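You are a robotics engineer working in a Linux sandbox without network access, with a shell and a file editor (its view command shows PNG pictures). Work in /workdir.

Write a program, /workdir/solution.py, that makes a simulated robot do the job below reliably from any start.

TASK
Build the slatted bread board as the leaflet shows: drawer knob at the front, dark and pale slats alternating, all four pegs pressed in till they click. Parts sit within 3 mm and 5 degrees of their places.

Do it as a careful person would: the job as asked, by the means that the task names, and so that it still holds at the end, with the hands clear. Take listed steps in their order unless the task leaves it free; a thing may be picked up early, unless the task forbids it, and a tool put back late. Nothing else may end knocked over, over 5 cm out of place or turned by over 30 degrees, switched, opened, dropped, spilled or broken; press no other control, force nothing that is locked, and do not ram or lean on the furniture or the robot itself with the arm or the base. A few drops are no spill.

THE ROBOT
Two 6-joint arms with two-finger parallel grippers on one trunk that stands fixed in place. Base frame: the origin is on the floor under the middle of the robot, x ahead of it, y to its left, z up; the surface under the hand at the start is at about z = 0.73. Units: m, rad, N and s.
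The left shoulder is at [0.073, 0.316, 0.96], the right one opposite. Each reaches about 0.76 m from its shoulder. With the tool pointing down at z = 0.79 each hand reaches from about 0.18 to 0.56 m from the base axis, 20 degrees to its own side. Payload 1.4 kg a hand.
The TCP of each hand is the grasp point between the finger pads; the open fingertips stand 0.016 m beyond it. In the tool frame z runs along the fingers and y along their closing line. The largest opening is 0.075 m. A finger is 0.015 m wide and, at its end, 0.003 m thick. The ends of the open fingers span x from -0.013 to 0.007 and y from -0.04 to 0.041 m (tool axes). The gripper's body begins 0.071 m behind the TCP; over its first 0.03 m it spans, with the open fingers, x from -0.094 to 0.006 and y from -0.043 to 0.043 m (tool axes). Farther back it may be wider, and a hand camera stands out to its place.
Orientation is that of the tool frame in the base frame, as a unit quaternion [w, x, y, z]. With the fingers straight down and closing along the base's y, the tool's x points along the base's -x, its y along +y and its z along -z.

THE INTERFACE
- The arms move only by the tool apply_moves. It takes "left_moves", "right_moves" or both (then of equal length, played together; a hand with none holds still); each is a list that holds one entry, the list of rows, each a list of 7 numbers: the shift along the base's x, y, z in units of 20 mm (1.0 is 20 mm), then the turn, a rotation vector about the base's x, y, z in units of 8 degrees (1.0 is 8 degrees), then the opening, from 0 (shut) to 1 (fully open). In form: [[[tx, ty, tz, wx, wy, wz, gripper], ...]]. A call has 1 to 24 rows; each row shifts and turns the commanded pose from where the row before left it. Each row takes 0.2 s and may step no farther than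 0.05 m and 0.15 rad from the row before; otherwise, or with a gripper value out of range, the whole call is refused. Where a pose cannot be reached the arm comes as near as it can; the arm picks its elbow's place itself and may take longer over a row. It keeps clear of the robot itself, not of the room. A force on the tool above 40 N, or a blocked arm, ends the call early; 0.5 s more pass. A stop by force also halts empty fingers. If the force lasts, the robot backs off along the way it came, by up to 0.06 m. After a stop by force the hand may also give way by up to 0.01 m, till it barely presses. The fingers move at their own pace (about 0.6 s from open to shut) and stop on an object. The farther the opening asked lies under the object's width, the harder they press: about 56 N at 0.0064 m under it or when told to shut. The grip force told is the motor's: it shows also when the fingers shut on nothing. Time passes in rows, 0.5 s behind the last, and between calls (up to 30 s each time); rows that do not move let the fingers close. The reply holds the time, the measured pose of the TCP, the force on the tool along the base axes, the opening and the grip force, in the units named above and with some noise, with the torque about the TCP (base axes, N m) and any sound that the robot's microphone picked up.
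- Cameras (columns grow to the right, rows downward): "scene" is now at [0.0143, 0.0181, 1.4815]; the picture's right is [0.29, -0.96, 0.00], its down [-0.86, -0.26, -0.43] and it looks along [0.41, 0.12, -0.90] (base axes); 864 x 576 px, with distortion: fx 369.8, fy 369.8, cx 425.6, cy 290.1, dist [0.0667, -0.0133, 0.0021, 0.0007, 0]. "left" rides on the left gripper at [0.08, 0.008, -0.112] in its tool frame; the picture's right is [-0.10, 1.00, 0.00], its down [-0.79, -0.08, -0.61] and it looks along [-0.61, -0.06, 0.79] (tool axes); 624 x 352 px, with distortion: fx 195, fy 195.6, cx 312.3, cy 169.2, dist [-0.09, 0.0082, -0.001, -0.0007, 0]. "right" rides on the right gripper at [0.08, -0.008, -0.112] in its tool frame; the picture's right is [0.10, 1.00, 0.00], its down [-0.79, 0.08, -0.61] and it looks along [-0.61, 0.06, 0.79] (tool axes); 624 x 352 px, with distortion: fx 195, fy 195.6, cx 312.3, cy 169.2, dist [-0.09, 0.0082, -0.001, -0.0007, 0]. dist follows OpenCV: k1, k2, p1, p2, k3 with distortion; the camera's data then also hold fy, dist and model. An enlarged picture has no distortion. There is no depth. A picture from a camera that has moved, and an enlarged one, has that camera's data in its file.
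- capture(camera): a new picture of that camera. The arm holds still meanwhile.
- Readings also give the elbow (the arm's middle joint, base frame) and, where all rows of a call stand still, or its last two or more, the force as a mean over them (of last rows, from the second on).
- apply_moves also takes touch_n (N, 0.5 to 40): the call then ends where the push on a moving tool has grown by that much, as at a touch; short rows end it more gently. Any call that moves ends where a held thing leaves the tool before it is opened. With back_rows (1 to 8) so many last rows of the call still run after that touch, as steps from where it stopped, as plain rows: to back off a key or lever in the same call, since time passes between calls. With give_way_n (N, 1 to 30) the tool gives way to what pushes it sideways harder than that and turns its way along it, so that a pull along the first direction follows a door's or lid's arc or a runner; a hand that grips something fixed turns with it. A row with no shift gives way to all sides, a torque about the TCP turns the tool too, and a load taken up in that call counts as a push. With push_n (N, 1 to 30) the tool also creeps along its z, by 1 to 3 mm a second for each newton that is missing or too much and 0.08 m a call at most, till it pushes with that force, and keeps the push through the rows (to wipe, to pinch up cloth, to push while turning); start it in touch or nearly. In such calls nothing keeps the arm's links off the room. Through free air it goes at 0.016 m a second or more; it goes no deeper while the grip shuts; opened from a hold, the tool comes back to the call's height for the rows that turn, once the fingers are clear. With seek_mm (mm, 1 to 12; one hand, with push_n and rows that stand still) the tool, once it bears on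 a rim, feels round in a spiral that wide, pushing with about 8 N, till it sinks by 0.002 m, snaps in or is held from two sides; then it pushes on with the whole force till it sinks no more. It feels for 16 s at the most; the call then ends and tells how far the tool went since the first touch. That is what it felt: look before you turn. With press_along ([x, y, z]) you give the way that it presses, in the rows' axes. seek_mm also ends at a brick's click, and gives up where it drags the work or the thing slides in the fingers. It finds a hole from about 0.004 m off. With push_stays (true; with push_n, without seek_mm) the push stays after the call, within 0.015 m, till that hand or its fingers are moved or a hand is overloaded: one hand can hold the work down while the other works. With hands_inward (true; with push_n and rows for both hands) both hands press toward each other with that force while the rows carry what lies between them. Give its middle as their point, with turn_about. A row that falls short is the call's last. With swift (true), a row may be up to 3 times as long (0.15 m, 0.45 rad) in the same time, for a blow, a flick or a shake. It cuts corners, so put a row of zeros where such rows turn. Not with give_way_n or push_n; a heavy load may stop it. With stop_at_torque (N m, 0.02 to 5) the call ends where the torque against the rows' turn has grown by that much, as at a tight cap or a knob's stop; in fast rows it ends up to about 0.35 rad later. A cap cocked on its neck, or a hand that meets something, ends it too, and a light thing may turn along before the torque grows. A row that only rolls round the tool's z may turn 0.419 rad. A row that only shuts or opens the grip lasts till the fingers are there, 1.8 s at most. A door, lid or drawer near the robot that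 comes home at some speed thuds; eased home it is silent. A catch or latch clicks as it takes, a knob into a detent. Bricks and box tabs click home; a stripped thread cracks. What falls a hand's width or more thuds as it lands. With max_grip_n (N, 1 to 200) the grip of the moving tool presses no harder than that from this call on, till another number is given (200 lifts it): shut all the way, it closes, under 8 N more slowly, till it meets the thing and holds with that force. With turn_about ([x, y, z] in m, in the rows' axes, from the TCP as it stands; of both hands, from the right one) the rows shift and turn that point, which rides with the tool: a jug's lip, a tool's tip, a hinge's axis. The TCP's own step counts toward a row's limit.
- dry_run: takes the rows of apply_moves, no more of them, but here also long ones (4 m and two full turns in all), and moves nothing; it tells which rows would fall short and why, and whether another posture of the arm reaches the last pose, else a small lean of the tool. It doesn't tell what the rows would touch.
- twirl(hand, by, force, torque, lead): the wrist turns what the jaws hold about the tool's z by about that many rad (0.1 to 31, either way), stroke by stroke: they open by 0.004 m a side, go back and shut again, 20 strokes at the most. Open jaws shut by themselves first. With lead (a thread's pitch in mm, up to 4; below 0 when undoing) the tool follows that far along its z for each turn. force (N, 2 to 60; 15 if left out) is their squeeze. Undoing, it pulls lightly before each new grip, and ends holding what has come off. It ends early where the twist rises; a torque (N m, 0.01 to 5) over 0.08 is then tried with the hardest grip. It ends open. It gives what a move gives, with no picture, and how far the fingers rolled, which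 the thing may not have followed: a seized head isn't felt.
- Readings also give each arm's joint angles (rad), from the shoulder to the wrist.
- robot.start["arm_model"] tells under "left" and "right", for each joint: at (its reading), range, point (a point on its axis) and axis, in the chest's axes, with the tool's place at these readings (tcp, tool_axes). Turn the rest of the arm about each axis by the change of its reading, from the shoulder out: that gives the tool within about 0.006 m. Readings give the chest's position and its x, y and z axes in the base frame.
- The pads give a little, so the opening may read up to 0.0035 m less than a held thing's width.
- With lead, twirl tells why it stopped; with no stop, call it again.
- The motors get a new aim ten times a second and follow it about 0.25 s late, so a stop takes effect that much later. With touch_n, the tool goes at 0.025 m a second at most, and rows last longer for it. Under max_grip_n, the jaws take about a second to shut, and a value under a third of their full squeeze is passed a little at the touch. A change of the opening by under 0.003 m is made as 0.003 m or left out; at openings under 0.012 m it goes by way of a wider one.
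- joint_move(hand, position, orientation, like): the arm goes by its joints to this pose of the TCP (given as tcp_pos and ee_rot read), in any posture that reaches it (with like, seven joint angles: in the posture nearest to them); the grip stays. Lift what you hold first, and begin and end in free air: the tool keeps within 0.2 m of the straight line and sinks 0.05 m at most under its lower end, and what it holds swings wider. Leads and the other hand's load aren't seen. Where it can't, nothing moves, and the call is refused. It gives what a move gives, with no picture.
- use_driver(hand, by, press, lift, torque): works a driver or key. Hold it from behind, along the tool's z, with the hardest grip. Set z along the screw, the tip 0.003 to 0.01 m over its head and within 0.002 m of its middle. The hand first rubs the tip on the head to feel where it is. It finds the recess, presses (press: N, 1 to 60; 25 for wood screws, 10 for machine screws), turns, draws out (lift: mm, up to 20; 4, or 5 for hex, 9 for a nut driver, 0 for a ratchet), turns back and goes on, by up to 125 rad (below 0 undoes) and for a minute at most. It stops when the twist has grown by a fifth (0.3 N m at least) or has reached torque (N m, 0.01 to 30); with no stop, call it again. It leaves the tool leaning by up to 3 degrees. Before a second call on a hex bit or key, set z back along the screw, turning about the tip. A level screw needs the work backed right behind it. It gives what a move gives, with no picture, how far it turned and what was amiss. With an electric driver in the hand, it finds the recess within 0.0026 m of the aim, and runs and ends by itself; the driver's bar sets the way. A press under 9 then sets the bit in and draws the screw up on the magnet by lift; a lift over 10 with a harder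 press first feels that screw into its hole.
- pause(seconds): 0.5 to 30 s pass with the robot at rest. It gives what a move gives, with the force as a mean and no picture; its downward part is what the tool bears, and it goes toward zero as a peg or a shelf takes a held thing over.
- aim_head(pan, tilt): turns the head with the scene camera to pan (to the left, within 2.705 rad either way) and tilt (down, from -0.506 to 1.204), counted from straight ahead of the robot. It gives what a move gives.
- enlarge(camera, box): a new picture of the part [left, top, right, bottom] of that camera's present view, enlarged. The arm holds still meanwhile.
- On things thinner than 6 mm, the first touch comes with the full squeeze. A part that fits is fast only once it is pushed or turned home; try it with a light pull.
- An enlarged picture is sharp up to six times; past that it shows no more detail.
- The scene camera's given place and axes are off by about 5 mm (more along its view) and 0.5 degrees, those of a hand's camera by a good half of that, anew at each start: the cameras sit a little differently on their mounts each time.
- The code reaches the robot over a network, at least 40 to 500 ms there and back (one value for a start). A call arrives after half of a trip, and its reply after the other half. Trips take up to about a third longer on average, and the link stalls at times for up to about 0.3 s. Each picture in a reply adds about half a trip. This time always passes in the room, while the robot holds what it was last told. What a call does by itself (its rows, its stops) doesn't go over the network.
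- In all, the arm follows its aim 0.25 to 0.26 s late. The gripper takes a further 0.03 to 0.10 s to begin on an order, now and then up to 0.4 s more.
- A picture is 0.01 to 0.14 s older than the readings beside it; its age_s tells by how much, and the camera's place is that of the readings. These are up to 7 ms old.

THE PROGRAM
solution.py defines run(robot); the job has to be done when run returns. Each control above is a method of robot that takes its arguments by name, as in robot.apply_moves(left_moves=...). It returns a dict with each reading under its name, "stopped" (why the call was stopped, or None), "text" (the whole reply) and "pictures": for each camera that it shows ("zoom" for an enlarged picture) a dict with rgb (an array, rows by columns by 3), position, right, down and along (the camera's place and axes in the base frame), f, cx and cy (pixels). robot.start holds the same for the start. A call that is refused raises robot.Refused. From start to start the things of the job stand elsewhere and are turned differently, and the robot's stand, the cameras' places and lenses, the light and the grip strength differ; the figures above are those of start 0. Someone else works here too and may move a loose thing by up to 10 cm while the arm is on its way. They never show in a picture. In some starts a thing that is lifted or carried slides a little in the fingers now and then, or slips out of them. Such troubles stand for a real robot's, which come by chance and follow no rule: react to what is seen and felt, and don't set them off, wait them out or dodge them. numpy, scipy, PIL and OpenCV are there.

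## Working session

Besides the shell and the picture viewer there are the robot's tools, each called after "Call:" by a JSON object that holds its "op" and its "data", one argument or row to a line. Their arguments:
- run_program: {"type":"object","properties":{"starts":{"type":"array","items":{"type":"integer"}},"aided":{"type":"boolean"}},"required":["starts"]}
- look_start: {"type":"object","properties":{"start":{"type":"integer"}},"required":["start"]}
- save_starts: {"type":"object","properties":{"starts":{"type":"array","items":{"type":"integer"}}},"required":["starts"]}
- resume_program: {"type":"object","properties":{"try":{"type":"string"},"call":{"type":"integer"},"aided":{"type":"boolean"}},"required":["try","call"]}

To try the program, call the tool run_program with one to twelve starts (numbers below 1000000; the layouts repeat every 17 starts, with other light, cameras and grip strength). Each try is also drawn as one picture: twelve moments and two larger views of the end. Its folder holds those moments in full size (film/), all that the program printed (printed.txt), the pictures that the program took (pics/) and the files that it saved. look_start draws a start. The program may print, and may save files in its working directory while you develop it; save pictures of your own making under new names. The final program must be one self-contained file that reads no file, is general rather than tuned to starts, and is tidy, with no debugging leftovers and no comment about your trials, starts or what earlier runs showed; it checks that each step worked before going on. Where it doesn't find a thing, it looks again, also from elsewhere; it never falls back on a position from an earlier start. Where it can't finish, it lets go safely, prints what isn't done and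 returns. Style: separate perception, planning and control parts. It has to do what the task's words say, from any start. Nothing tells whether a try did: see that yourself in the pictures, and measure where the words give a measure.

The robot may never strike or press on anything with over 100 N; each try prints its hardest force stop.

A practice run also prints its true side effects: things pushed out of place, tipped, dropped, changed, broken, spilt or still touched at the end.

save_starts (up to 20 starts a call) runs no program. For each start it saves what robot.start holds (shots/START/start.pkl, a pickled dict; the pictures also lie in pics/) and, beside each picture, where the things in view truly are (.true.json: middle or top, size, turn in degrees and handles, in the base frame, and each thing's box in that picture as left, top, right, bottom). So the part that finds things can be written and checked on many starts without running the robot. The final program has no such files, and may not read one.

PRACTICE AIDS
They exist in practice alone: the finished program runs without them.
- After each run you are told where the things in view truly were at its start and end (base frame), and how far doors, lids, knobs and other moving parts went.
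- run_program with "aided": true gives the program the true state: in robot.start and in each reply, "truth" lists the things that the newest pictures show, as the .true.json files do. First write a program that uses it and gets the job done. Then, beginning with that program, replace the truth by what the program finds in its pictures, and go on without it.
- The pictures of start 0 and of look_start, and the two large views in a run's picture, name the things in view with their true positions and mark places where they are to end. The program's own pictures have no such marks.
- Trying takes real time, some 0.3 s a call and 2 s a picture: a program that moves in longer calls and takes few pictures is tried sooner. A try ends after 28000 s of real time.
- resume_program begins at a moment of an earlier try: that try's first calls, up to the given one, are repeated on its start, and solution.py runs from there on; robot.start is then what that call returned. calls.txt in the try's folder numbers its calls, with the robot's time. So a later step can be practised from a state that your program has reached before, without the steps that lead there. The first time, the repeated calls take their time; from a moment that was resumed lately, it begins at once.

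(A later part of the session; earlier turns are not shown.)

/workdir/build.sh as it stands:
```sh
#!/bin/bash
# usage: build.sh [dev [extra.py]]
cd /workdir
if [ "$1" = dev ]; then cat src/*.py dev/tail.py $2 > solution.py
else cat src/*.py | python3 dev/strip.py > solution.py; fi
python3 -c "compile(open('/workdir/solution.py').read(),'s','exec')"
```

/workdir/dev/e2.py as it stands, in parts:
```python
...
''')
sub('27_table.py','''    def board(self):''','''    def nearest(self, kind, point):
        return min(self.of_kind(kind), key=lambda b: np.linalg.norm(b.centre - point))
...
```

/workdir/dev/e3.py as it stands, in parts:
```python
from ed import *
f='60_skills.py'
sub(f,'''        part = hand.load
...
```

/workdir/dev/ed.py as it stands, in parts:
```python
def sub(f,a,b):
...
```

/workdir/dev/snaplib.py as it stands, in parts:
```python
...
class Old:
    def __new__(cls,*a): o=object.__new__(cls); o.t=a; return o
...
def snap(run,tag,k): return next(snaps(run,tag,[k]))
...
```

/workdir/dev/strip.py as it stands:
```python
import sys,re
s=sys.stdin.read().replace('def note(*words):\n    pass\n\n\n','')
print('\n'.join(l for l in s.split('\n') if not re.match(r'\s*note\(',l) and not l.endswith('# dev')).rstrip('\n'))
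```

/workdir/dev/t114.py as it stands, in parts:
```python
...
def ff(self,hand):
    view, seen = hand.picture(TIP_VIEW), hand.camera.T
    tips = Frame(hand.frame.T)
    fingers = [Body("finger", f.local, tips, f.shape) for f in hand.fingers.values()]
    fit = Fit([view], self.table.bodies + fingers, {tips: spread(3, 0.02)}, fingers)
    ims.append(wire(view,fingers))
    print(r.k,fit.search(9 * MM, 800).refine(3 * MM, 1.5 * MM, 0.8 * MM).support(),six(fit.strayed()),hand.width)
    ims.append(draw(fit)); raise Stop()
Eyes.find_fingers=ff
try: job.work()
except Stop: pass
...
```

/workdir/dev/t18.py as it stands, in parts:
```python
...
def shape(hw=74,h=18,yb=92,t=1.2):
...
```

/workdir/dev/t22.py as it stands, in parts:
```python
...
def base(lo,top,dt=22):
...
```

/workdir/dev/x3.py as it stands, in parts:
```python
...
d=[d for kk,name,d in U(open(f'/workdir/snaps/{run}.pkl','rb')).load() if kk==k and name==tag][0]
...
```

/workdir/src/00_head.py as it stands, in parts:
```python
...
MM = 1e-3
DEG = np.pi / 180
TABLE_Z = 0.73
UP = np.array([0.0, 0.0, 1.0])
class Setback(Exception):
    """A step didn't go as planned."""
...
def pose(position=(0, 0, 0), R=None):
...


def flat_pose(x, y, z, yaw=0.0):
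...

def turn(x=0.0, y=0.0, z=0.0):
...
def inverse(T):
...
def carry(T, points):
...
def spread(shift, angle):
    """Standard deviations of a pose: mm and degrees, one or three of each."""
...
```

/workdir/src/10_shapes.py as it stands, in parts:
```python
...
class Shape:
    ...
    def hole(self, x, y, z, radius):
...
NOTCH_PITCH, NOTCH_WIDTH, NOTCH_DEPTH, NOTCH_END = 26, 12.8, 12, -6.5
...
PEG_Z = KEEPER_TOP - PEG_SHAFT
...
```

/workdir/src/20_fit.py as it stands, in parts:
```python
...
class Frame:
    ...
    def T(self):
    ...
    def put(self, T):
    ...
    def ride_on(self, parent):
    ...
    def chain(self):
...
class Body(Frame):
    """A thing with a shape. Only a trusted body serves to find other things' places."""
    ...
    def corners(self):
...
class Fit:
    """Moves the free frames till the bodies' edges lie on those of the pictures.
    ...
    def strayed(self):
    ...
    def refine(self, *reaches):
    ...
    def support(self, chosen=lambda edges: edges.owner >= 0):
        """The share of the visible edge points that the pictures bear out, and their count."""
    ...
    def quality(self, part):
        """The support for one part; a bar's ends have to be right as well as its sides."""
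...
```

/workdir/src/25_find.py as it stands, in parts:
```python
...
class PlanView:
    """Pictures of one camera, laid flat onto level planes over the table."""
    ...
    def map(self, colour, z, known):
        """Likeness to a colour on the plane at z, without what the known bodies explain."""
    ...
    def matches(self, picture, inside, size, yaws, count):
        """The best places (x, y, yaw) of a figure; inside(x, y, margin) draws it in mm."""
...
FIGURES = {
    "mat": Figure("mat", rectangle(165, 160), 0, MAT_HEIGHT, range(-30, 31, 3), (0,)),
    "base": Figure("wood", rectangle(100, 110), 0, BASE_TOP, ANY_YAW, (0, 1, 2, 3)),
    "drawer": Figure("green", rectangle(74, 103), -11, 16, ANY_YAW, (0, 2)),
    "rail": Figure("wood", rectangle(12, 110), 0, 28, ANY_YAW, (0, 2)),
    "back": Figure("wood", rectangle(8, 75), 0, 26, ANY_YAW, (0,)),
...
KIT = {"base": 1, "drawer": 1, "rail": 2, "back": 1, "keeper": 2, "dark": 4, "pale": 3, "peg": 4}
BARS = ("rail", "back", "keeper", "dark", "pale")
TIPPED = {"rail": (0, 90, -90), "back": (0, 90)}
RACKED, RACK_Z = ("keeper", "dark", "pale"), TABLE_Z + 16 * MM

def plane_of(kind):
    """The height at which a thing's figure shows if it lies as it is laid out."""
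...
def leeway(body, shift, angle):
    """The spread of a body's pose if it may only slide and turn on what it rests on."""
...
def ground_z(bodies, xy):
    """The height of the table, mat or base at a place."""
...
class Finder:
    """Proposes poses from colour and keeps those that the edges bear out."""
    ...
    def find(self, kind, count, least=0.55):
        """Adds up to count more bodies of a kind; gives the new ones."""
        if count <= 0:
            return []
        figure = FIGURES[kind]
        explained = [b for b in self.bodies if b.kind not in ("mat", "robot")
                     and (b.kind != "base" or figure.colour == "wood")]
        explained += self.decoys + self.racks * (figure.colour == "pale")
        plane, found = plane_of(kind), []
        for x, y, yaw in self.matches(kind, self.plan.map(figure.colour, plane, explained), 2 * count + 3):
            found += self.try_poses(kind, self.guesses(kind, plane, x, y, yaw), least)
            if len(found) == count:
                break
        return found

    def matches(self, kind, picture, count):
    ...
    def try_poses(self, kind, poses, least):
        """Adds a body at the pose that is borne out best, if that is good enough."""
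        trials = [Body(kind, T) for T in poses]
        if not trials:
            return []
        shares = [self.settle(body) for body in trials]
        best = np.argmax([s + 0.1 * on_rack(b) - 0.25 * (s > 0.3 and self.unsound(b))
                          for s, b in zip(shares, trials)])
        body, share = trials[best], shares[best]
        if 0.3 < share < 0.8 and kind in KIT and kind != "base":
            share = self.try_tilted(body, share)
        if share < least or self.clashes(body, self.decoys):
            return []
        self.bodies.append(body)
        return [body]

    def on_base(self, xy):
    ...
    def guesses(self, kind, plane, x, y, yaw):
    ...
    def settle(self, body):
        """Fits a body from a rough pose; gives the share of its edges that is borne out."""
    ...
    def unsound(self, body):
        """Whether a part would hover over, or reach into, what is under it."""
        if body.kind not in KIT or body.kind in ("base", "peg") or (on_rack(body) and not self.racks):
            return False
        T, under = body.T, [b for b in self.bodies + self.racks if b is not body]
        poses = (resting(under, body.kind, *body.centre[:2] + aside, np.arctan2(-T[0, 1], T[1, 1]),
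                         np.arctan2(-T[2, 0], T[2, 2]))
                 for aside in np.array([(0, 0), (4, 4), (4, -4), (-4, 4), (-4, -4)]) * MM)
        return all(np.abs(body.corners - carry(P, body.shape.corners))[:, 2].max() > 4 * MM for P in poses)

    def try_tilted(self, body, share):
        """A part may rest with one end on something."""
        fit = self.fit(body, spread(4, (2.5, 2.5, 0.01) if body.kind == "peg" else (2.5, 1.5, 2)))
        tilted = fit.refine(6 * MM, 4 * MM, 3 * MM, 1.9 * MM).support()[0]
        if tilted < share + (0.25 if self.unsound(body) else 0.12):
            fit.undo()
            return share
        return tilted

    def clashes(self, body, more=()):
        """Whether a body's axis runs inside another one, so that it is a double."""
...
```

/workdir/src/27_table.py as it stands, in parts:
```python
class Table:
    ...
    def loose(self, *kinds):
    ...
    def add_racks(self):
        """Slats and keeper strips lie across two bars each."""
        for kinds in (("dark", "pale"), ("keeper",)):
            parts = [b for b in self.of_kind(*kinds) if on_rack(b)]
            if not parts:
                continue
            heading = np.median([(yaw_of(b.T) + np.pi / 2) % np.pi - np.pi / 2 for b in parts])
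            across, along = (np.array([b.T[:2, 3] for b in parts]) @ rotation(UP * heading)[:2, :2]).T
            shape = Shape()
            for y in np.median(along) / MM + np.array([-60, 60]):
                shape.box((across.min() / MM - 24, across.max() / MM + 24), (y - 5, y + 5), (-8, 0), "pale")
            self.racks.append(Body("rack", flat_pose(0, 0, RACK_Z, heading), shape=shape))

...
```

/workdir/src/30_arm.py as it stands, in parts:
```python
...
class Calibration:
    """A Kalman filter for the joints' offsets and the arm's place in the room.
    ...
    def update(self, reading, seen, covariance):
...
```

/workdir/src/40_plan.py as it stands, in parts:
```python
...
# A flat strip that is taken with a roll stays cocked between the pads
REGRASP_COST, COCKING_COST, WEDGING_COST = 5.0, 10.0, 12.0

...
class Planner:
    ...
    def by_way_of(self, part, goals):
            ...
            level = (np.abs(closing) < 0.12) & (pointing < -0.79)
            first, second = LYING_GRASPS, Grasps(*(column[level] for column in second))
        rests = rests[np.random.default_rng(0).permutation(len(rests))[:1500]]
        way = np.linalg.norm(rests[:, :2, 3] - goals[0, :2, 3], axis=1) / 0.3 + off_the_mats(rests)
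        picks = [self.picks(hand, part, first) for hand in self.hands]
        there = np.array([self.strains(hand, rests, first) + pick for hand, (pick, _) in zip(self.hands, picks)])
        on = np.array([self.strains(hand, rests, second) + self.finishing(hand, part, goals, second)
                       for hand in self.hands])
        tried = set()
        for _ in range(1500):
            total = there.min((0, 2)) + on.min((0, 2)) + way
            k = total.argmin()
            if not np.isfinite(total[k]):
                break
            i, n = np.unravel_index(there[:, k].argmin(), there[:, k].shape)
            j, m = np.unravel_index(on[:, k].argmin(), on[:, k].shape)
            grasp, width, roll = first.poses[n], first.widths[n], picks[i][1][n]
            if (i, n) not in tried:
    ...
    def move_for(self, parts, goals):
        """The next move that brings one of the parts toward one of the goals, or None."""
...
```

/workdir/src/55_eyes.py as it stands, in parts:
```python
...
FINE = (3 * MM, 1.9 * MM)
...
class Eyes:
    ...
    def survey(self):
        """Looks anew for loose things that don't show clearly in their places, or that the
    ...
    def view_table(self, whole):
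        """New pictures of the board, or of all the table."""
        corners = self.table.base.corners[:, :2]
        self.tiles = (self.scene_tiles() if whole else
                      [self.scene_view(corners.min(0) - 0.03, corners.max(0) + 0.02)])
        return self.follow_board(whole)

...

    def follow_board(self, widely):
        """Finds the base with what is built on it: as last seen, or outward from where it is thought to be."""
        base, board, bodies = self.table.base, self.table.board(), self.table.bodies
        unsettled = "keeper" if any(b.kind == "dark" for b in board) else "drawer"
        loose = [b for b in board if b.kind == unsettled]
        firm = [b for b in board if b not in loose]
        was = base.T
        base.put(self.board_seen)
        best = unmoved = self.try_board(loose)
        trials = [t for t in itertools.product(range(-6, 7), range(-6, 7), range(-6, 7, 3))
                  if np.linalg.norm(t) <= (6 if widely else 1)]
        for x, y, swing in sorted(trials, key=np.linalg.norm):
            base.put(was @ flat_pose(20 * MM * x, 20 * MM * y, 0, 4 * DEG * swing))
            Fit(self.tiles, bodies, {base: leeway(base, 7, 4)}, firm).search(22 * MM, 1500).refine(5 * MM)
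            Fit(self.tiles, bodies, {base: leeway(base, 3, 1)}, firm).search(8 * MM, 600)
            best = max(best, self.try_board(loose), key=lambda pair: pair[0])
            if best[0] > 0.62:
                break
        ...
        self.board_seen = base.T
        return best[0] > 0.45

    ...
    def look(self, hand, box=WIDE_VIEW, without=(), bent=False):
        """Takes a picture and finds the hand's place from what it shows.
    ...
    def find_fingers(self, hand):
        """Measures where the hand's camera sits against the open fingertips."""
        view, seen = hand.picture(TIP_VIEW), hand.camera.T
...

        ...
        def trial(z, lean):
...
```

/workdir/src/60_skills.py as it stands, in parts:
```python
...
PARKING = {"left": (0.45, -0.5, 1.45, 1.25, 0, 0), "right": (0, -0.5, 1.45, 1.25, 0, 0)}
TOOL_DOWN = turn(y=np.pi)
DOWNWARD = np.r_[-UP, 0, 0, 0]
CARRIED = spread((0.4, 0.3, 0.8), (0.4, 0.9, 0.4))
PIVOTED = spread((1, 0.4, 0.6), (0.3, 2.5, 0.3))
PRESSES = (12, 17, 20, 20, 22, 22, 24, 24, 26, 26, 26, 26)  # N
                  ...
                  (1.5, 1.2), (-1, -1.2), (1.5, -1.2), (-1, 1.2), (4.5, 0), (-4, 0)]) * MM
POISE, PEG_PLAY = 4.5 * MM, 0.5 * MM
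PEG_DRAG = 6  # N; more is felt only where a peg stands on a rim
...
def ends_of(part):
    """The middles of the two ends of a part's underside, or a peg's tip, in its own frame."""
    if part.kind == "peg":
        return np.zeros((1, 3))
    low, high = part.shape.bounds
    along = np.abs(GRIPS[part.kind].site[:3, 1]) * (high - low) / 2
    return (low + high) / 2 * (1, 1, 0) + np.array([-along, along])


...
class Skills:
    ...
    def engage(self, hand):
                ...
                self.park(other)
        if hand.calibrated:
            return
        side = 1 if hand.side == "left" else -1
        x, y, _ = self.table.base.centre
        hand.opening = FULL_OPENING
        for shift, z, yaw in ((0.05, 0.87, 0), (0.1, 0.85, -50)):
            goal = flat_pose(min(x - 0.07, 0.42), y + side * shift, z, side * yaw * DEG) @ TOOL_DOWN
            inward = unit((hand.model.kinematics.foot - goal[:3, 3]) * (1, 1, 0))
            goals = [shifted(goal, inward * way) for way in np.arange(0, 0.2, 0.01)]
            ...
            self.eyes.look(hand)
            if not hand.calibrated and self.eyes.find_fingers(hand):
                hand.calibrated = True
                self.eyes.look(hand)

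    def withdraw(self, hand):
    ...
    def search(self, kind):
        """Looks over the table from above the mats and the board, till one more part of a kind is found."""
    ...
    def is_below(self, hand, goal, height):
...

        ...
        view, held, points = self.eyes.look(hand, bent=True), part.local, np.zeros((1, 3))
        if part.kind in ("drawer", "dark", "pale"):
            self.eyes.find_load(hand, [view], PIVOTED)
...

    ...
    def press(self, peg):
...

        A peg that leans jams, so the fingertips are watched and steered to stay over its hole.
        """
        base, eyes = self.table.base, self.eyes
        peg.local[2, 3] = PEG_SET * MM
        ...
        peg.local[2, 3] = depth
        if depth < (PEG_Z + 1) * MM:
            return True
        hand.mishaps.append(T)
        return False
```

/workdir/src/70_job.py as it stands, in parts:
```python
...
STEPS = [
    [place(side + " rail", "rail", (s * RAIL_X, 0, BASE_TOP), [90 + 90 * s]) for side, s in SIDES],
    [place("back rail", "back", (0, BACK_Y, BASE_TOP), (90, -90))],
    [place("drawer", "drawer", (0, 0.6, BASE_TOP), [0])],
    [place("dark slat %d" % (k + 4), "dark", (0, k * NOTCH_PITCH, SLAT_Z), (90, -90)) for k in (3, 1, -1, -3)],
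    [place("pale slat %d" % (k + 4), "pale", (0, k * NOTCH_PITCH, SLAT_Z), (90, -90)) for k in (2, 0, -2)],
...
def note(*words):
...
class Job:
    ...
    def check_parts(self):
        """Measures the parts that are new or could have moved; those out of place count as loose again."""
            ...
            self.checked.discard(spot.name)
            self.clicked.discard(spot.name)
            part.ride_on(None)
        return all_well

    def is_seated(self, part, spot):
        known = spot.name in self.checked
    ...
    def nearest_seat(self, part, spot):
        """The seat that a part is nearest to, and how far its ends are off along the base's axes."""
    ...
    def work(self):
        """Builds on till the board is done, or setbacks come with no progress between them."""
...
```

```bash
cd /workdir && ls snaps/*.pkl | grep -v pk_ | tr '\n' ' '; for r in $(grep -l "front right peg right" runs/01[5-9]_*/notes.txt); do echo $r; grep "MOVE.*peg" $r | cut -c1-80; done; cat dev/mock.py | head -70
```

```text
snaps/010_start1.pkl snaps/010_start11.pkl snaps/010_start14.pkl snaps/010_start15.pkl snaps/010_start16.pkl snaps/010_start3.pkl snaps/010_start6.pkl snaps/010_start7.pkl snaps/010_start8.pkl snaps/010_start9.pkl snaps/012_start34.pkl snaps/012_start35.pkl snaps/012_start36.pkl snaps/012_start37.pkl snaps/012_start38.pkl snaps/012_start39.pkl snaps/012_start41.pkl snaps/012_start43.pkl snaps/012_start44.pkl snaps/012_start45.pkl snaps/012_start47.pkl snaps/012_start50.pkl snaps/013_start51.pkl snaps/013_start52.pkl snaps/013_start54.pkl snaps/013_start55.pkl snaps/013_start56.pkl snaps/013_start57.pkl snaps/013_start59.pkl snaps/013_start60.pkl snaps/013_start63.pkl snaps/013_start64.pkl snaps/013_start65.pkl snaps/013_start66.pkl snaps/015_start69.pkl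 snaps/015_start74.pkl snaps/015_start76.pkl snaps/015_start81.pkl snaps/015_start84.pkl snaps/016_start105.pkl snaps/017_start130p.pkl snaps/017_start131p.pkl snaps/017_start134p.pkl snaps/018_start152p.pkl snaps/019_start160.pkl snaps/fb_012_start34.pkl snaps/fb_012_start35.pkl snaps/fb_012_start36.pkl snaps/fb_012_start37.pkl snaps/fb_012_start38.pkl snaps/fb_012_start39.pkl snaps/fb_012_start41.pkl snaps/fb_012_start43.pkl snaps/fb_012_start44.pkl snaps/fb_012_start45.pkl snaps/fb_012_start47.pkl snaps/fb_012_start50.pkl snaps/fb_013_start51.pkl snaps/fb_013_start52.pkl snaps/fb_013_start54.pkl snaps/fb_013_start55.pkl snaps/fb_013_start56.pkl snaps/fb_013_start57.pkl snaps/fb_013_start59.pkl snaps/fb_013_start60.pkl snaps/fb_013_start63.pkl snaps/fb_013_start64.pkl snaps/fb_013_start65.pkl snaps/fb_013_start66.pkl snaps/tips.pkl runs/015_start84/notes.txt
382 630 MOVE back right peg left 12.32 0 True w 8.00 p 95.00
396 654 MOVE back right peg left 4.25 0 False w 16.00 p 50.00
431 700 MOVE back left peg left 10.59 0 True w 16.00 p 65.00
445 724 MOVE back left peg left 4.46 0 False w 16.00 p 50.00
514 801 MOVE front right peg left 10.33 0 True w 16.00 p 105.00
528 829 MOVE front right peg right 4.25 0 False w 16.00 p 50.00
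566 887 MOVE front left peg left 9.89 0 True w 16.00 p 85.00
581 914 MOVE front left peg left 4.25 0 False w 16.00 p 50.00
runs/016_start118/notes.txt
426 678 MOVE back right peg left 11.67 0 True w 8.00 p 85.00
439 700 MOVE back right peg left 4.25 0 False w 16.00 p 50.00
474 748 MOVE back left peg left 10.71 0 True w 16.00 p 65.00
487 771 MOVE back left peg left 4.25 0 False w 16.00 p 50.00
524 820 MOVE front right peg left 10.32 0 True w 16.00 p 105.00
538 846 MOVE front right peg right 4.25 0 False w 16.00 p 50.00
590 918 MOVE front left peg left 9.77 0 True w 16.00 p 85.00
604 943 MOVE front left peg left 4.25 0 False w 16.00 p 50.00
runs/018_start152/notes.txt
419 715 MOVE back right peg left 11.69 0 True w 8.00 p 85.00
434 740 MOVE back right peg left 4.25 0 False w 16.00 p 50.00
485 814 MOVE back left peg left 10.69 0 True w 16.00 p 65.00
500 842 MOVE back left peg left 4.25 0 False w 16.00 p 50.00
548 904 MOVE front right peg left 10.35 0 True w 16.00 p 105.00
561 929 MOVE front right peg right 4.25 0 False w 16.00 p 50.00
runs/019_start152/notes.txt
427 727 MOVE back right peg left 11.69 0 True w 8.00 p 85.00
440 751 MOVE back right peg left 4.25 0 False w 16.00 p 50.00
480 810 MOVE back left peg left 10.69 0 True w 16.00 p 65.00
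493 834 MOVE back left peg left 4.25 0 False w 16.00 p 50.00
545 902 MOVE front right peg left 10.33 0 True w 16.00 p 105.00
559 928 MOVE front right peg right 4.25 0 False w 16.00 p 50.00
700 1132 MOVE front right peg right 4.25 0 False w 16.00 p 50.00
770 1282 MOVE front right peg right 4.25 0 False w 16.00 p 50.00
811 1343 MOVE front left peg left 9.79 0 True w 16.00 p 85.00
827 1374 MOVE front left peg left 4.25 0 False w 16.00 p 50.00
# Kinematic dry run of the job's logic: perfect arms, no pictures.
from t16 import *
import lib,random
class Fake:
    Refused=KeyError
    def __init__(s,job,fail): s.job=job; s.t=0; s.calls=0; s.worst=[]; s.fail=fail
    def apply_moves(s,**kw):
        s.calls+=1
        for h in s.job.hands:
            rows=kw.get(h.side+'_moves')
            if not rows: continue
            T=h.reading.copy(); room=9; gap=9
            for r in rows[0]:
                assert np.linalg.norm(r[:3])*0.02<=0.05 and np.linalg.norm(r[3:6])*8*DEG<=0.15 and 0<=r[6]<=1,r
                T=pose(T[:3,3]+np.array(r[:3])*0.02,rotation(np.array(r[3:6])*8*DEG)@T[:3,:3]); s.t+=0.2
                room=min(room,float(h.model.room(h.model.true(T))))
                if h.opening>0 or h.load: gap=min(gap,s.job.planner.gap(carry(h.model.true(T),gripper_points(h.load_width if h.load else h.opening)[0]),0,[h.load]))
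            s.t+=0.8
            if room<-0.015 or gap<-1*MM: print('    ! room %.3f gap %.1f'%(room,gap/MM),[f.name for f in traceback.extract_stack()[-8:-1]])
            w=h.opening if h.opening>0 else s.job.width
            v=rotvec(T); a=np.linalg.norm(v)
            return {h.side+'_tcp_pos':T[:3,3],h.side+'_ee_rot':np.r_[np.cos(a/2),unit(v)*np.sin(a/2)],h.side+'_width':w,h.side+'_elbow':[0.1,0,1.2],'stopped':None,'text':'','heard':'snap',h.side+'_wrist_force':[0,0,0]}
import traceback
def mock(run,fail=0.0,verbose=True):
    job=load_map(run); rb=Fake(job,fail); job.width=0; job.robot=rb
    for h in job.hands:
        h.robot=rb; h.calibrated=True; h.command=h.reading
    e=job.eyes
    def look(*a,**k): rb.t+=0.7
    e.look=look; e.find_part=lambda *a:True; e.mind_neighbours=e.survey=e.search=lambda *a:None; e.find_load=lambda *a:True; e.second_view=lambda h:[]; job.table.bound()
    e.refit=lambda *a:None; e.find_depth=lambda *a:0.9; e.view_table=lambda **k:True; e.stray_of=e.support_for=lambda p:0.9
    g=job.skills.grip
    def grip(m): job.width=m.width; g(m)
    job.skills.grip=grip
    ib=job.skills.is_below
    job.skills.is_below=lambda *a: ib(*a) and random.random()>=fail
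    lib.note=lambda *w: print(' ',round(rb.t),*[round(x,1) if isinstance(x,float) else x for x in w]) if w[0] in ('SETBACK','SLIDE') or (verbose and w[0] in ('MOVE','DRAG')) else None
    t=time.time(); ok=job.work(); print(run,ok,'sim',round(rb.t),'calls',rb.calls,'cpu',round(time.time()-t))
    if not ok: job.give_up()
if __name__=='__main__':
    for r in sys.argv[2:]: mock(r,float(sys.argv[1]),len(sys.argv)==3)
```

```bash
cd /workdir/dev && cat > _e.py <<'E'
from ed import *
# 1. fingers
sub('55_eyes','''        fit = Fit([view], self.table.bodies + fingers, {tips: spread(3, 0.02)}, fingers)
        if fit.search(9 * MM, 800).refine(3 * MM, 1.5 * MM, 0.8 * MM).support()[0] < 0.6:
            return False
        hand.camera.local = inverse(tips.T) @ seen
        return True
''','''        fit = Fit([view], self.table.bodies + fingers, {tips: spread(6, 0.02)}, fingers)
        share = fit.search(18 * MM, 3000).refine(3 * MM, 1.5 * MM, 0.8 * MM).support()[0]
        note("fingers", hand.side, share, fit.strayed()[:3] / MM)
        if share > 0.65:
            hand.camera.local = inverse(tips.T) @ seen
            hand.model = Calibration(hand.model.kinematics)
            hand.model.update(hand.reading, tips.T, np.diag(spread(3, 0.7) ** 2))
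            hand.calibrated = True
            self.look(hand)
''')
sub('55_eyes','''"""Measures where the hand's camera sits against the open fingertips."""''','''"""Measures where the hand's camera sits against the open fingertips, and trues up the arm anew."""''')
sub('60_skills','''        for shift, z, yaw in ((0.05, 0.87, 0), (0.1, 0.85, -50)):
            goal = flat_pose(min(x - 0.07, 0.42), y + side * shift, z, side * yaw * DEG) @ TOOL_DOWN
''','''        for shift, z, yaw in TRUING_POSES:
            goal = flat_pose(min(x - 0.07, 0.42), y + side * shift, z, side * yaw * DEG) @ TOOL_DOWN
''')
sub('60_skills','''            if not hand.calibrated and self.eyes.find_fingers(hand):
                hand.calibrated = True
                self.eyes.look(hand)
''','''            if hand.calibrated:
                return
            self.eyes.find_fingers(hand)
        if not hand.calibrated:
            raise Setback("the %s camera doesn't show its fingertips" % hand.side)
''')
sub('60_skills','''TOOL_DOWN = turn(y=np.pi)
''','''TOOL_DOWN = turn(y=np.pi)
# Where a hand looks at its fingertips and the base: to its own side of the base, the height and the heading
TRUING_POSES = ((0.05, 0.87, 0), (0.1, 0.85, -50), (0.0, 0.86, -20), (0.15, 0.87, 0))
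''')
# 2. press
sub('60_skills','''        if depth < (PEG_Z + 1) * MM:
            return True
''','''        if depth < LATCHED:
            return True
''')
sub('60_skills','''POISE, PEG_PLAY''','''LATCHED = (PEG_Z + 2.7) * MM  # a peg that is seen this deep is past its catch
POISE, PEG_PLAY''')
sub('60_skills','''        A peg that leans jams, so the fingertips are watched and steered to stay over its hole.
''','''        A peg that leans jams, so the fingertips are watched and steered to stay over its hole.
        No sound is told with a picture, so the depth also counts as a sign of the click.
''')
# 3. perched slats
sub('55_eyes','''    def follow_board(self, widely):''','''    def find_perched(self, slat, seat):
        """A slat that isn't down in its notches may lie on their rims, with either end or with both."""
        trials = [(0.7, slat.local)]
        for a, b in np.array([(1, 0), (0, 1), (1, 1)]) * NOTCH_DEPTH * MM:
            slat.local = seat @ pose(UP * (a + b) / 2) @ turn(x=(a - b) / np.ptp(slat.shape.corners[:, 1]))
            fit = Fit(self.tiles, self.table.bodies, {slat: leeway(slat, 1.5, 0.5)}, [slat])
            share = fit.search(6 * MM, 400).refine(4 * MM, *FINE).support()[0]
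            note("perched?", share, fit.strayed() / spread(1, 1))
            trials.append((share - 0.03 * np.linalg.norm(fit.strayed() / spread(1, 0.6)), slat.local))
        slat.local = max(trials, key=lambda trial: trial[0])[1]

    def follow_board(self, widely):''')
sub('70_job','''            self.clicked.discard(spot.name)
            part.ride_on(None)
''','''            self.clicked.discard(spot.name)
            if part.kind in SLATS:
                self.eyes.find_perched(part, self.nearest_seat(part, spot)[0])
            part.ride_on(None)
''')
sub('25_find','''BARS = ("rail", "back", "keeper", "dark", "pale")
''','''SLATS = ("dark", "pale")
BARS = ("rail", "back", "keeper", *SLATS)
''')
sub('25_find','''RACKED, RACK_Z = ("keeper", "dark", "pale")''','''RACKED, RACK_Z = ("keeper", *SLATS)''')
sub('25_find','''        return all(np.abs(body.corners - carry(P, body.shape.corners))[:, 2].max() > 4 * MM for P in poses)
''','''        notch = NOTCH_DEPTH * MM * (body.kind in SLATS and self.on_base(body.centre))
        rises = ((body.corners - carry(P, body.shape.corners))[:, 2] for P in poses)
        return all(rise.max() > 4 * MM or rise.min() < -4 * MM - notch for rise in rises)
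''')
sub('25_find','''        if share < least or self.clashes(body, self.decoys):
            return []
''','''        if share < least or self.clashes(body, self.decoys) or self.is_shadow(body):
            return []
''')
sub('25_find','''    def try_tilted(self, body, share):''','''    def is_shadow(self, body):
        """Off the mats, the table's edge or a gap looks like a dark bar, but has no ends."""
        if FIGURES[body.kind].colour != "dark" or ground_z(self.bodies, body.centre) > TABLE_Z:
            return False
        return self.fit(body, leeway(body, 0.3, 0.1)).refine(3 * MM, 1.9 * MM).quality(body) < 0.45

    def try_tilted(self, body, share):''')
sub('27_table','''for kinds in (("dark", "pale"), ("keeper",)):''','''for kinds in (SLATS, ("keeper",)):''')
sub('60_skills','''if part.kind in ("drawer", "dark", "pale"):''','''if part.kind in ("drawer", *SLATS):''')
E
cat ed.py; python3 _e.py && cat > t119.py <<'E'
from snaplib import *
lib.note=say
s=snap('019_start160','follow_board',265)
job=Job.__new__(Job); job.table,job.eyes,job.done,job.checked,job.clicked=s.table,s.eyes,s.done,s.checked,set()
s.eyes.board_seen=s.table.base.T; s.eyes.follow_board(False); part=job.done['dark slat 7']
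print(job.check_parts(), carry(inverse(s.table.base.T)@part.T,ends_of(part))/MM)
s2=snap('019_start160','survey',269); old=s2.table.loose('dark')[0]; T=old.T
old.put(part.T); s2.eyes.survey(); print([(b.centre/MM,b is old) for b in s2.table.loose('dark')])
t=time.time(); m=s2.planner.move_for([old],s2.table.base.T@STEPS[3][0].seats); print(m.cost,m.hand.side,m.roll,m.rest,time.time()-t)
s2=snap('019_start160','survey',269); old=s2.table.loose('dark')[0]; s2.table.bodies.remove(old); s2.eyes.survey(); print([(b.centre/MM,carry(inverse(s.table.base.T)@b.T,ends_of(b))/MM) for b in s2.table.loose('dark')])
E
python3 t119.py
```

```text
def sub(f,a,b):
    f='/workdir/src/'+f; s=open(f).read(); assert s.count(a)==1,(f,a,s.count(a)); open(f,'w').write(s.replace(a,b))
def cut(f,a,b,new):
    """replace from the start of a up to the start of b (None: end of file)"""
    f='/workdir/src/'+f; s=open(f).read(); assert s.count(a)==1,(f,a,s.count(a)); i=s.index(a); j=len(s) if b is None else s.index(b,i+1)
    open(f,'w').write(s[:i]+new+s[j:])Traceback (most recent call last):
  File "/workdir/dev/_e.py", line 3, in <module>
    sub('55_eyes','''        fit = Fit([view], self.table.bodies + fingers, {tips: spread(3, 0.02)}, fingers)
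    ~~~^^^^^^^^^^^^^^^^^^^^^^^^^^^^^^^^^^^^^^^^^^^^^^^^^^^^^^^^^^^^^^^^^^^^^^^^^^^^^^^^^^^^^^^^^^^^^^^^^^^^^^
            if fit.search(9 * MM, 800).refine(3 * MM, 1.5 * MM, 0.8 * MM).support()[0] < 0.6:
            ^^^^^^^^^^^^^^^^^^^^^^^^^^^^^^^^^^^^^^^^^^^^^^^^^^^^^^^^^^^^^^^^^^^^^^^^^^^^^^^^^
    ...<11 lines>...
                self.look(hand)
                ^^^^^^^^^^^^^^^
    ''')
    ^^^^
  File "/workdir/dev/ed.py", line 2, in sub
    f='/workdir/src/'+f; s=open(f).read(); assert s.count(a)==1,(f,a,s.count(a)); open(f,'w').write(s.replace(a,b))
                           ~~~~^^^
FileNotFoundError: [Errno 2] No such file or directory: '/workdir/src/55_eyes'
python3.13: can't open file '/workdir/dev/t119.py': [Errno 2] No such file or directory
```

```bash
cd /workdir/dev && sed -i "s#f='/workdir/src/'+f;#f='/workdir/src/'+f+('' if f.endswith('.py') else '.py');#" ed.py && python3 _e.py; cat > t119.py <<'E'
from snaplib import *
lib.note=say
s=snap('019_start160','follow_board',265)
job=Job.__new__(Job); job.table,job.eyes,job.done,job.checked,job.clicked=s.table,s.eyes,s.done,s.checked,set()
s.eyes.board_seen=s.table.base.T; s.eyes.follow_board(False); part=job.done['dark slat 7']
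print(job.check_parts(), carry(inverse(s.table.base.T)@part.T,ends_of(part))/MM)
s2=snap('019_start160','survey',269); old=s2.table.loose('dark')[0]; T=old.T
old.put(part.T); s2.eyes.survey(); print([(b.centre/MM,b is old) for b in s2.table.loose('dark')])
t=time.time(); m=s2.planner.move_for([old],s2.table.base.T@STEPS[3][0].seats); print(m.cost,m.hand.side,m.roll,m.rest,time.time()-t)
s2=snap('019_start160','survey',269); old=s2.table.loose('dark')[0]; s2.table.bodies.remove(old); s2.eyes.survey(); print([(b.centre/MM,carry(inverse(s.table.base.T)@b.T,ends_of(b))/MM) for b in s2.table.loose('dark')])
E
python3 t119.py
```

```text
   try 0.77
   try 0.77
   board 0.77 [-1.08 -0.14  0.03  0.01  0.01 -0.16] [-1.08 -0.14 -0.16]
   check drawer 0.68 [-0.23  0.08  0.25]
   check dark 0.98 [-4.32 -0.42  1.95]
   perched? 0.95 [-0.35  0.84  0.   -0.   -0.   -0.34]
   perched? 0.76 [-0.42  1.26 -0.    0.   -0.    3.83]
   perched? 0.87 [ 3.46  1.21 -0.    0.   -0.    1.89]
   check dark 1.0 [-0.4  -0.    0.04]
   check dark 0.98 [ 0.15 -0.    0.1 ]
   check dark 0.96 [-0.28 -1.6   0.07]
False [[-92.97  78.91  36.06]
 [ 94.65  77.8   48.05]]
[(array([476.31, 136.56, 778.28]), True)]
0.04000000000000001 left 0 None 0.03186321258544922
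[]
```

```bash
cd /workdir/dev && cat > _e.py <<'E'
from ed import *
sub('25_find','''        explained = [b for b in self.bodies if b.kind not in ("mat", "robot")
                     and (b.kind != "base" or figure.colour == "wood")]
''','''        explained = [b for b in self.bodies if b.kind not in ("mat", "robot")
                     and (b.kind not in ("base", "drawer") or FIGURES[b.kind].colour == figure.colour)]
''')
E
python3 _e.py; python3 t119.py | tail -3; cat t16.py | head -40; time python3 mock.py 0 012_start50 | grep -i "peg\|True\|False" | tail -12
```

```text
[(array([476.31, 136.56, 778.28]), True)]
0.04000000000000001 left 0 None 0.026930809020996094
[]
from lib import *
class R: pass
def load_map(run):
    L=pickle.load(open(f'/workdir/runs/{run}/log.pkl','rb')); r=R()
    if run.startswith('005'): r.start=L[0][1]; tiles=[x['pictures']['zoom'] for t,x in L if t=='tile']
    else: r.start=L[0]; tiles=[x['pictures']['zoom'] for n,k,x in L[1] if n=='enlarge' and k['camera']=='scene'][1:5]
    job=Job(r); tb=job.table
    cam,views,B,f=survey_tiles(tiles,False)
    tb.bodies=B; tb.base=tb.of_kind('base')[0]; tb.bound(); tb.add_racks()
    return job
def desc(m):
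    G=m.grasp; return f'{m.hand.side} cost {m.cost:.1f} roll {m.roll} tilt {angle_between(-(m.part.T@G)[:3,2],UP)/DEG:.0f} pitch {angle_between(-G[:3,2],UP)/DEG:.0f}'
if __name__=='__main__':
  for s in sys.argv[1:]:
    job=load_map(s); P=job.planner; tb=job.table
    print(s,tb.base.centre,[round(b.T[2,2]) for b in tb.of_kind('peg')])
    for n,step in enumerate(STEPS):
        if n==1:
            mats=tb.of_kind('mat'); front=min(m.corners[:,0].min() for m in mats); mid=np.mean([m.T[:2,3] for m in mats],0)
            goal=flat_pose(max(0.39,front+0.085),mid[1],TABLE_Z,-np.pi/2)
            tb.base.put(goal)
        for spot in step:
            if n<6:
                b=tb.loose(spot.kind)
                if b: b[0].parent=tb.base; b[0].local=spot.seats[0].copy()
                continue
            for _ in range(3):
                t=time.time(); goals=tb.base.T@spot.seats
                m=P.move_for(sorted(tb.loose(spot.kind),key=lambda b:b.centre[0]),goals)
                if m is None: print('  ',spot.name,'NONE'); break
                print('  ',spot.name,desc(m),'' if m.rest is None else f'REST {m.rest[:3,3]} {yaw_of(m.rest)/DEG:.0f}',f'{time.time()-t:.1f}s',end=' ')
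                if m.rest is None:
                    m.part.parent=tb.base; m.part.local=pose((0,0,-0.012))@spot.seats[0]
                    h,T=P.press_for(m.part); print('press',h.side,round(angle_between(-T[:3,2],UP)/DEG)); break
                m.part.put(m.rest); print()
  431 MOVE right keeper right 0.5 0 False w 24.0 p 5.0
  456 MOVE left keeper right 6.6 0 True w 24.0 p 0.0
  476 MOVE left keeper left 0.0 0 False w 24.0 p 0.0
  507 MOVE back right peg left 11.9 0 True w 8.0 p 85.0
  526 MOVE back right peg left 4.2 0 False w 16.0 p 50.0
  567 MOVE back left peg left 10.8 0 True w 16.0 p 65.0
  588 MOVE back left peg left 4.2 0 False w 16.0 p 50.0
  628 MOVE front right peg left 10.4 0 True w 16.0 p 105.0
  650 MOVE front right peg right 4.2 0 False w 16.0 p 50.0
  694 MOVE front left peg left 9.8 0 True w 16.0 p 85.0
  718 MOVE front left peg left 4.2 0 False w 16.0 p 50.0
012_start50 True sim 834 calls 341 cpu 53
real	1m13.730s
user	1m12.831s
sys	0m0.611s
```

```bash
cd /workdir/dev && cat > t120.py <<'E'
from snaplib import *
lib.note=say
s=snap('019_start160','survey',269); tb=s.table; old=tb.loose('dark')[0]; tb.bodies.remove(old)
F=Finder(PlanView(s.tiles,*tb.area),tb.bodies,tb.racks); kind='dark'; figure=FIGURES[kind]
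explained=[b for b in F.bodies if b.kind not in ("mat","robot") and (b.kind not in ("base","drawer") or FIGURES[b.kind].colour==figure.colour)]
pic=F.plan.map('dark',plane_of(kind),explained); cv2.imwrite('/workdir/tmp/a.png',(pic[::-1,::-1]*255).astype(np.uint8))
print(old.centre)
for x,y,yaw in F.matches(kind,pic,5):
    print(x,y,yaw/DEG)
    for T in F.guesses(kind,plane_of(kind),x,y,yaw):
        b=Body(kind,T); c=b.centre; sh=F.settle(b); print('    ',c/MM,b.centre/MM,sh,F.unsound(b),F.clashes(b))
E
python3 t120.py
```

```text
[0.48 0.14 0.77]
0.2097050336231983 0.6069449546372705 0.0
     [211.76 613.43 736.  ] [223.48 605.43 736.  ] 0.4700854700854701 False False
     [211.76 613.43 736.  ] [223.48 605.43 736.  ] 0.4700854700854701 False False
0.21970503362319832 0.6389449546372705 174.0
     [221.87 645.78 736.  ] [227.   643.63 736.  ] 0.26666666666666666 False False
     [221.87 645.78 736.  ] [227.   643.63 736.  ] 0.26666666666666666 False False
0.2097050336231983 0.4089449546372703 156.0
     [211.76 413.28 736.  ] [200.46 416.4  736.  ] 0.32142857142857145 False False
     [211.76 413.28 736.  ] [200.46 416.4  736.  ] 0.32142857142857145 False False
0.22570503362319833 0.6089449546372705 3.0
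     [227.94 615.45 736.  ] [230.46 607.1  736.  ] 0.5128205128205128 False False
     [227.94 615.45 736.  ] [230.46 607.1  736.  ] 0.5128205128205128 False False
0.22970503362319833 0.4769449546372704 165.0
     [231.98 482.02 736.  ] [226.26 488.11 736.  ] 0.09032258064516129 False False
     [231.98 482.02 736.  ] [226.26 488.11 736.  ] 0.09032258064516129 False False
```

View /workdir/tmp/a.png

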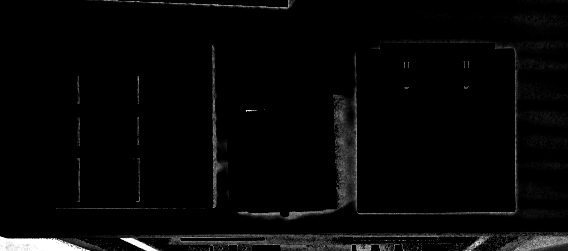

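```bash
cd /workdir/dev && cat > _e.py <<'E'
from ed import *
sub('25_find','''                     and (b.kind not in ("base", "drawer") or FIGURES[b.kind].colour == figure.colour)]
''','''                     and (b.chain()[-1].kind != "base" or FIGURES[b.kind].colour == figure.colour)]
''')
E
python3 _e.py; sed -i 's/(b.kind not in ("base","drawer") or/(b.chain()[-1].kind!="base" or/' t120.py; python3 t120.py;  python3 t119.py | tail -3
```

```text
[0.48 0.14 0.77]
0.49770503362319857 0.1469449546372701 3.0
     [493.63 145.77 750.29] [494.17 145.8  750.29] 0.0 True True
     [471.63 139.4  784.27] [472.45 135.71 784.27] 0.8870292887029289 False False
0.2097050336231983 0.6069449546372705 0.0
     [211.76 613.43 736.  ] [223.48 605.43 736.  ] 0.4700854700854701 False False
     [211.76 613.43 736.  ] [223.48 605.43 736.  ] 0.4700854700854701 False False
0.21970503362319832 0.6389449546372705 174.0
     [221.87 645.78 736.  ] [227.   643.63 736.  ] 0.26666666666666666 False False
     [221.87 645.78 736.  ] [227.   643.63 736.  ] 0.26666666666666666 False False
0.49970503362319857 0.04894495463727 0.0
     [495.62  48.6  750.29] [501.87  48.66 750.29] 0.08403361344537816 True False
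     [473.51  46.75 784.27] [478.3   46.18 784.27] 0.4846153846153846 False False
0.49370503362319856 0.24494495463727017 3.0
     [498.84 247.51 736.  ] [501.15 247.63 736.  ] 0.056179775280898875 True False
     [467.88 232.07 784.21] [466.4  230.77 784.21] 0.4063745019920319 False False
   found dark [472.45 135.71 784.27] 3.74 [-0.  -0.  57.3]
[(array([472.45, 135.71, 784.27]), array([[ 95.34,  77.9 ,  48.  ],
       [-92.54,  71.05,  48.08]]))]
```

View /workdir/tmp/a.png

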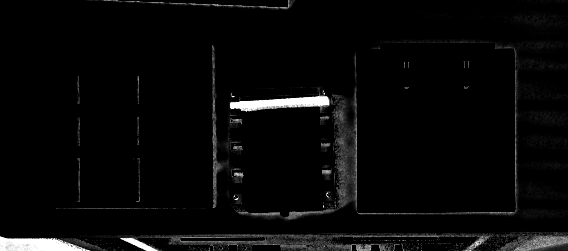

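```bash
cd /workdir/dev && cat > _e.py <<'E'
from ed import *
sub('40_plan','''        tried = set()
        for _ in range(1500):''','''        if part.kind == "peg":
            on[there.min((1, 2)).argmax()] += HANDOVER_COST
        tried = set()
        for _ in range(1500):''')
sub('40_plan','''REGRASP_COST, COCKING_COST, WEDGING_COST = 5.0, 10.0, 12.0''','''REGRASP_COST, HANDOVER_COST, COCKING_COST, WEDGING_COST = 5.0, 2.5, 10.0, 12.0''')
E
python3 _e.py; (python3 mock.py 0 012_start50 | grep -i "peg\|sim" | tail -9) & (python3 mock.py 0 019_start152 | grep -i "peg\|sim" | tail -9); wait
```

```text
  508 MOVE back right peg left 11.5 0 True w 8.0 p 85.0
  528 MOVE back right peg left 4.2 0 False w 16.0 p 50.0
  568 MOVE back left peg left 10.5 0 True w 16.0 p 65.0
  589 MOVE back left peg left 4.2 0 False w 16.0 p 50.0
  629 MOVE front right peg left 11.0 0 True w 16.0 p 105.0
  650 MOVE front right peg left 4.2 0 False w 16.0 p 50.0
  687 MOVE front left peg left 9.9 0 True w 16.0 p 85.0
  708 MOVE front left peg left 4.2 0 False w 16.0 p 50.0
019_start152 True sim 816 calls 338 cpu 38
  507 MOVE back right peg left 11.9 0 True w 8.0 p 85.0
  526 MOVE back right peg left 4.2 0 False w 16.0 p 50.0
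  567 MOVE back left peg left 10.8 0 True w 16.0 p 65.0
  588 MOVE back left peg left 4.2 0 False w 16.0 p 50.0
  628 MOVE front right peg left 10.9 0 True w 16.0 p 105.0
  650 MOVE front right peg left 4.2 0 False w 16.0 p 50.0
  687 MOVE front left peg left 9.8 0 True w 16.0 p 85.0
  709 MOVE front left peg left 4.2 0 False w 16.0 p 50.0
012_start50 True sim 825 calls 339 cpu 38
```

```bash
cd /workdir/dev && ls x*.py; for f in x1.py x2.py x3.py x4.py; do echo "== $f"; cat $f; done; cat ../runs/01[78]_*/printed.txt | grep real | awk '{print $6}' | sort -n | tr '\n' ' '
```

```text
x1.py
x2.py
x3.py
x4.py
== x1.py
# extracts the snapshots round pecks into small files
import sys,pickle
from snaplib import *
run=sys.argv[1]
notes=open(f'/workdir/runs/{run}/notes.txt').read().split('\n'); ks=[int(l.split()[0]) for l in notes if ' peck ' in l]
L=U(open(f'/workdir/snaps/{run}.pkl','rb')).load()
keep=[]
for k,name,d in L:
    if name in('find_load','find_part','is_below') and any(kk-14<=k<=kk+6 for kk in ks):
        d['tiles']=[]; keep.append((k,name,d))
truths(run)
import lib
sys.modules['lib']=lib
pickle.dump(keep,open(f'/workdir/snaps/pk_{run}.pkl','wb')); print(run,len(ks),len(keep))
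== x2.py
# extracts all follow_board snapshots and the base pose after each
import sys,pickle
from snaplib import *
run=sys.argv[1]
L=U(open(f'/workdir/snaps/{run}.pkl','rb')).load()
keep=[]
for i,(k,name,d) in enumerate(L):
    if name=='follow_board':
        d['after']=L[min(i+1,len(L)-1)][2]['table'].base.T; d['view']=None; keep.append((k,name,d))
pickle.dump(keep,open(f'/workdir/snaps/fb_{run}.pkl','wb')); print(run,len(keep),end='; ')
== x3.py
# saves one snapshot as the state for a resumed experiment: x3.py RUN CALL TAG
from snaplib import *
run,k,tag=sys.argv[1],int(sys.argv[2]),sys.argv[3]
d=[d for kk,name,d in U(open(f'/workdir/snaps/{run}.pkl','rb')).load() if kk==k and name==tag][0]
S,L=pickle.load(open(f'/workdir/runs/{run}/log.pkl','rb'))
d['start']=S; d['lens']=[r for n,kw,r in L if n=='capture'][0]['pictures']['scene']
d['replies']={side:[r for n,kw,r in L[:k] if side+'_moves' in kw][-1] for side in('left','right')}
d['end']=L[-1][2].get('truth')
pickle.dump(d,open('/workdir/tmp/state.pkl','wb')); print(os.path.getsize('/workdir/tmp/state.pkl'))
== x4.py


_peck, _forced = Skills.peck, []


def _forced_peck(self, hand, leg, seat):
    if seat[0, 3] > 0 and seat[1, 3] < 0 and not _forced:
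        _forced.append(1)
        sign = 1 if int(_CLOCK[0] * 10) % 2 else -1
        self.bring(hand, shifted(hand.load.T, self.table.base.T[:3, 1] * 4 * MM * sign), 0.5 * MM, 3)
        note("FORCED", sign)
        return False
    return _peck(self, hand, leg, seat)


Skills.peck = _forced_peck
2628 2635 2646 2710 2729 2787 2814 2830 2864 2864 2958 2968 3000 3009 3065 3106 3116 3140 3177 3248 3338 3377 3475 3524 
```

```bash
cd /workdir/dev && grep -l "state.pkl" *.py; ls | grep -v "^t[0-9]*.py"; cat $(grep -l "state.pkl" *.py | grep -v x3 | head -1) | head -60
```

```text
_x.py
resume.py
x3.py
_e.py
_t.py
_x.py
e1.py
e2.py
e3.py
ed.py
ex_seek.py
exp_common.py
geo1.py
geo2.py
lib.py
mock.py
pics.py
replay.py
resume.py
short.py
snap.py
snaplib.py
snapp.py
strip.py
tail.py
unstream.py
x1.py
x2.py
x3.py
x4.py


class _U(pickle.Unpickler):
    def find_class(s, m, n):
        return globals()[n] if m == "lib" else super().find_class(m, n)


def run(robot):
    d = _U(open("/workdir/tmp/state.pkl", "rb")).load()
    rec = Recorder(robot); rec.start = d["start"]; t0 = time.time()
    job = Job(rec)
    job.table.__dict__.update(d["table"].__dict__)
    job.hands[:] = d["hands"]
    for h in job.hands:
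        h.robot, h.reply = rec, d["replies"][h.side]
    for v in d["tiles"] + [v for a in d["args"] if isinstance(a, list) for v in a if isinstance(v, View)]:
        v.image = cv2.GaussianBlur(v.rgb.astype(np.float32), (0, 0), 0.7)
    job.eyes.tiles, job.eyes.scene, job.eyes.lens = d["tiles"], d["scene"], d["lens"]
    job.eyes.board_seen = job.table.base.T
    job.done, job.checked = d["done"], d["checked"]
    try:
        EXP(job, d)
    except Exception:
        note(traceback.format_exc()); print(traceback.format_exc()[-300:])
    finally:
        pickle.dump((d["start"], _LOG), open("log.pkl", "wb"))
        print("real %.0f" % (time.time() - t0))


def true_peg(job, near):
    ts = [t for t in _LOG[-1][2].get("truth", []) if t["name"] == "locking peg"]
    t = min(ts, key=lambda t: np.linalg.norm(np.array(t["centre"]) - near), default=None)
    return "none" if t is None else "%s t%d" % ((np.array(t["centre"]) * 1e3).round(), t["tilt"])


def EXP(job, d):
    hand, views, doubt = d["args"]; sk = job.skills; base = job.table.base; peg = hand.load
    seat = flat_pose(88 * MM, 98 * MM, PEG_SET * MM, yaw_of(inverse(base.T) @ peg.T))
    poised = shifted(seat, UP * 21 * MM); near = peg.centre
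    for off in ((-3, 0), (3, 0), (0, 3), (0, -3), (2, 2), (-2, -2)):
        sk.bring(hand, base.T @ shifted(poised, np.r_[off, 0] * MM), 0.6 * MM, 3)
        job.robot.enlarge(camera=hand.side, box=list(WIDE_VIEW))
        note("OFF", off, "before", true_peg(job, near)); t = _CLOCK[0]
        stop = hand.play([hand.aim] * 4, push_n=8, seek_mm=5, press_along=[0, 0, -1])
        note("after", true_peg(job, near), "%.1f s" % (_CLOCK[0] - t), stop, hand.reply["text"][:400].replace("\n", " | "))
        hand.relax(); hand.go(shifted(hand.aim, UP * ((base.T @ poised)[2, 3] - peg.T[2, 3])), 5 * MM)
```

```bash
cd /workdir/dev && python3 x3.py 019_start160 265 follow_board && sed -n '1,/^    try:/p' resume.py > x5.py && cat >> x5.py <<'E'
        pickle.dump(d["start"], _STREAM)
        job.eyes.board_seen = job.table.base.T
        del STEPS[5:]
        Skills.press = lambda self, peg: True
        job.work()
    except Exception:
        note(traceback.format_exc()); print(traceback.format_exc()[-300:])
    finally:
        print(len(job.done), "real %.0f" % (time.time() - t0))
E
cat x5.py | head -30; cd .. && ./build.sh dev dev/x5.py; sed -n 262,267p runs/019_start160/calls.txt
```

```text
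7941098


class _U(pickle.Unpickler):
    def find_class(s, m, n):
        return globals()[n] if m == "lib" else super().find_class(m, n)


def run(robot):
    d = _U(open("/workdir/tmp/state.pkl", "rb")).load()
    rec = Recorder(robot); rec.start = d["start"]; t0 = time.time()
    job = Job(rec)
    job.table.__dict__.update(d["table"].__dict__)
    job.hands[:] = d["hands"]
    for h in job.hands:
        h.robot, h.reply = rec, d["replies"][h.side]
    for v in d["tiles"] + [v for a in d["args"] if isinstance(a, list) for v in a if isinstance(v, View)]:
        v.image = cv2.GaussianBlur(v.rgb.astype(np.float32), (0, 0), 0.7)
    job.eyes.tiles, job.eyes.scene, job.eyes.lens = d["tiles"], d["scene"], d["lens"]
    job.eyes.board_seen = job.table.base.T
    job.done, job.checked = d["done"], d["checked"]
    try:
        pickle.dump(d["start"], _STREAM)
        job.eyes.board_seen = job.table.base.T
        del STEPS[5:]
        Skills.press = lambda self, peg: True
        job.work()
    except Exception:
        note(traceback.format_exc()); print(traceback.format_exc()[-300:])
    finally:
        print(len(job.done), "real %.0f" % (time.time() - t0))
262 382.8 s apply_moves
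263 384.2 s apply_moves
264 389.6 s apply_moves
265 389.6 s enlarge
266 391.1 s enlarge
267 391.2 s enlarge
```

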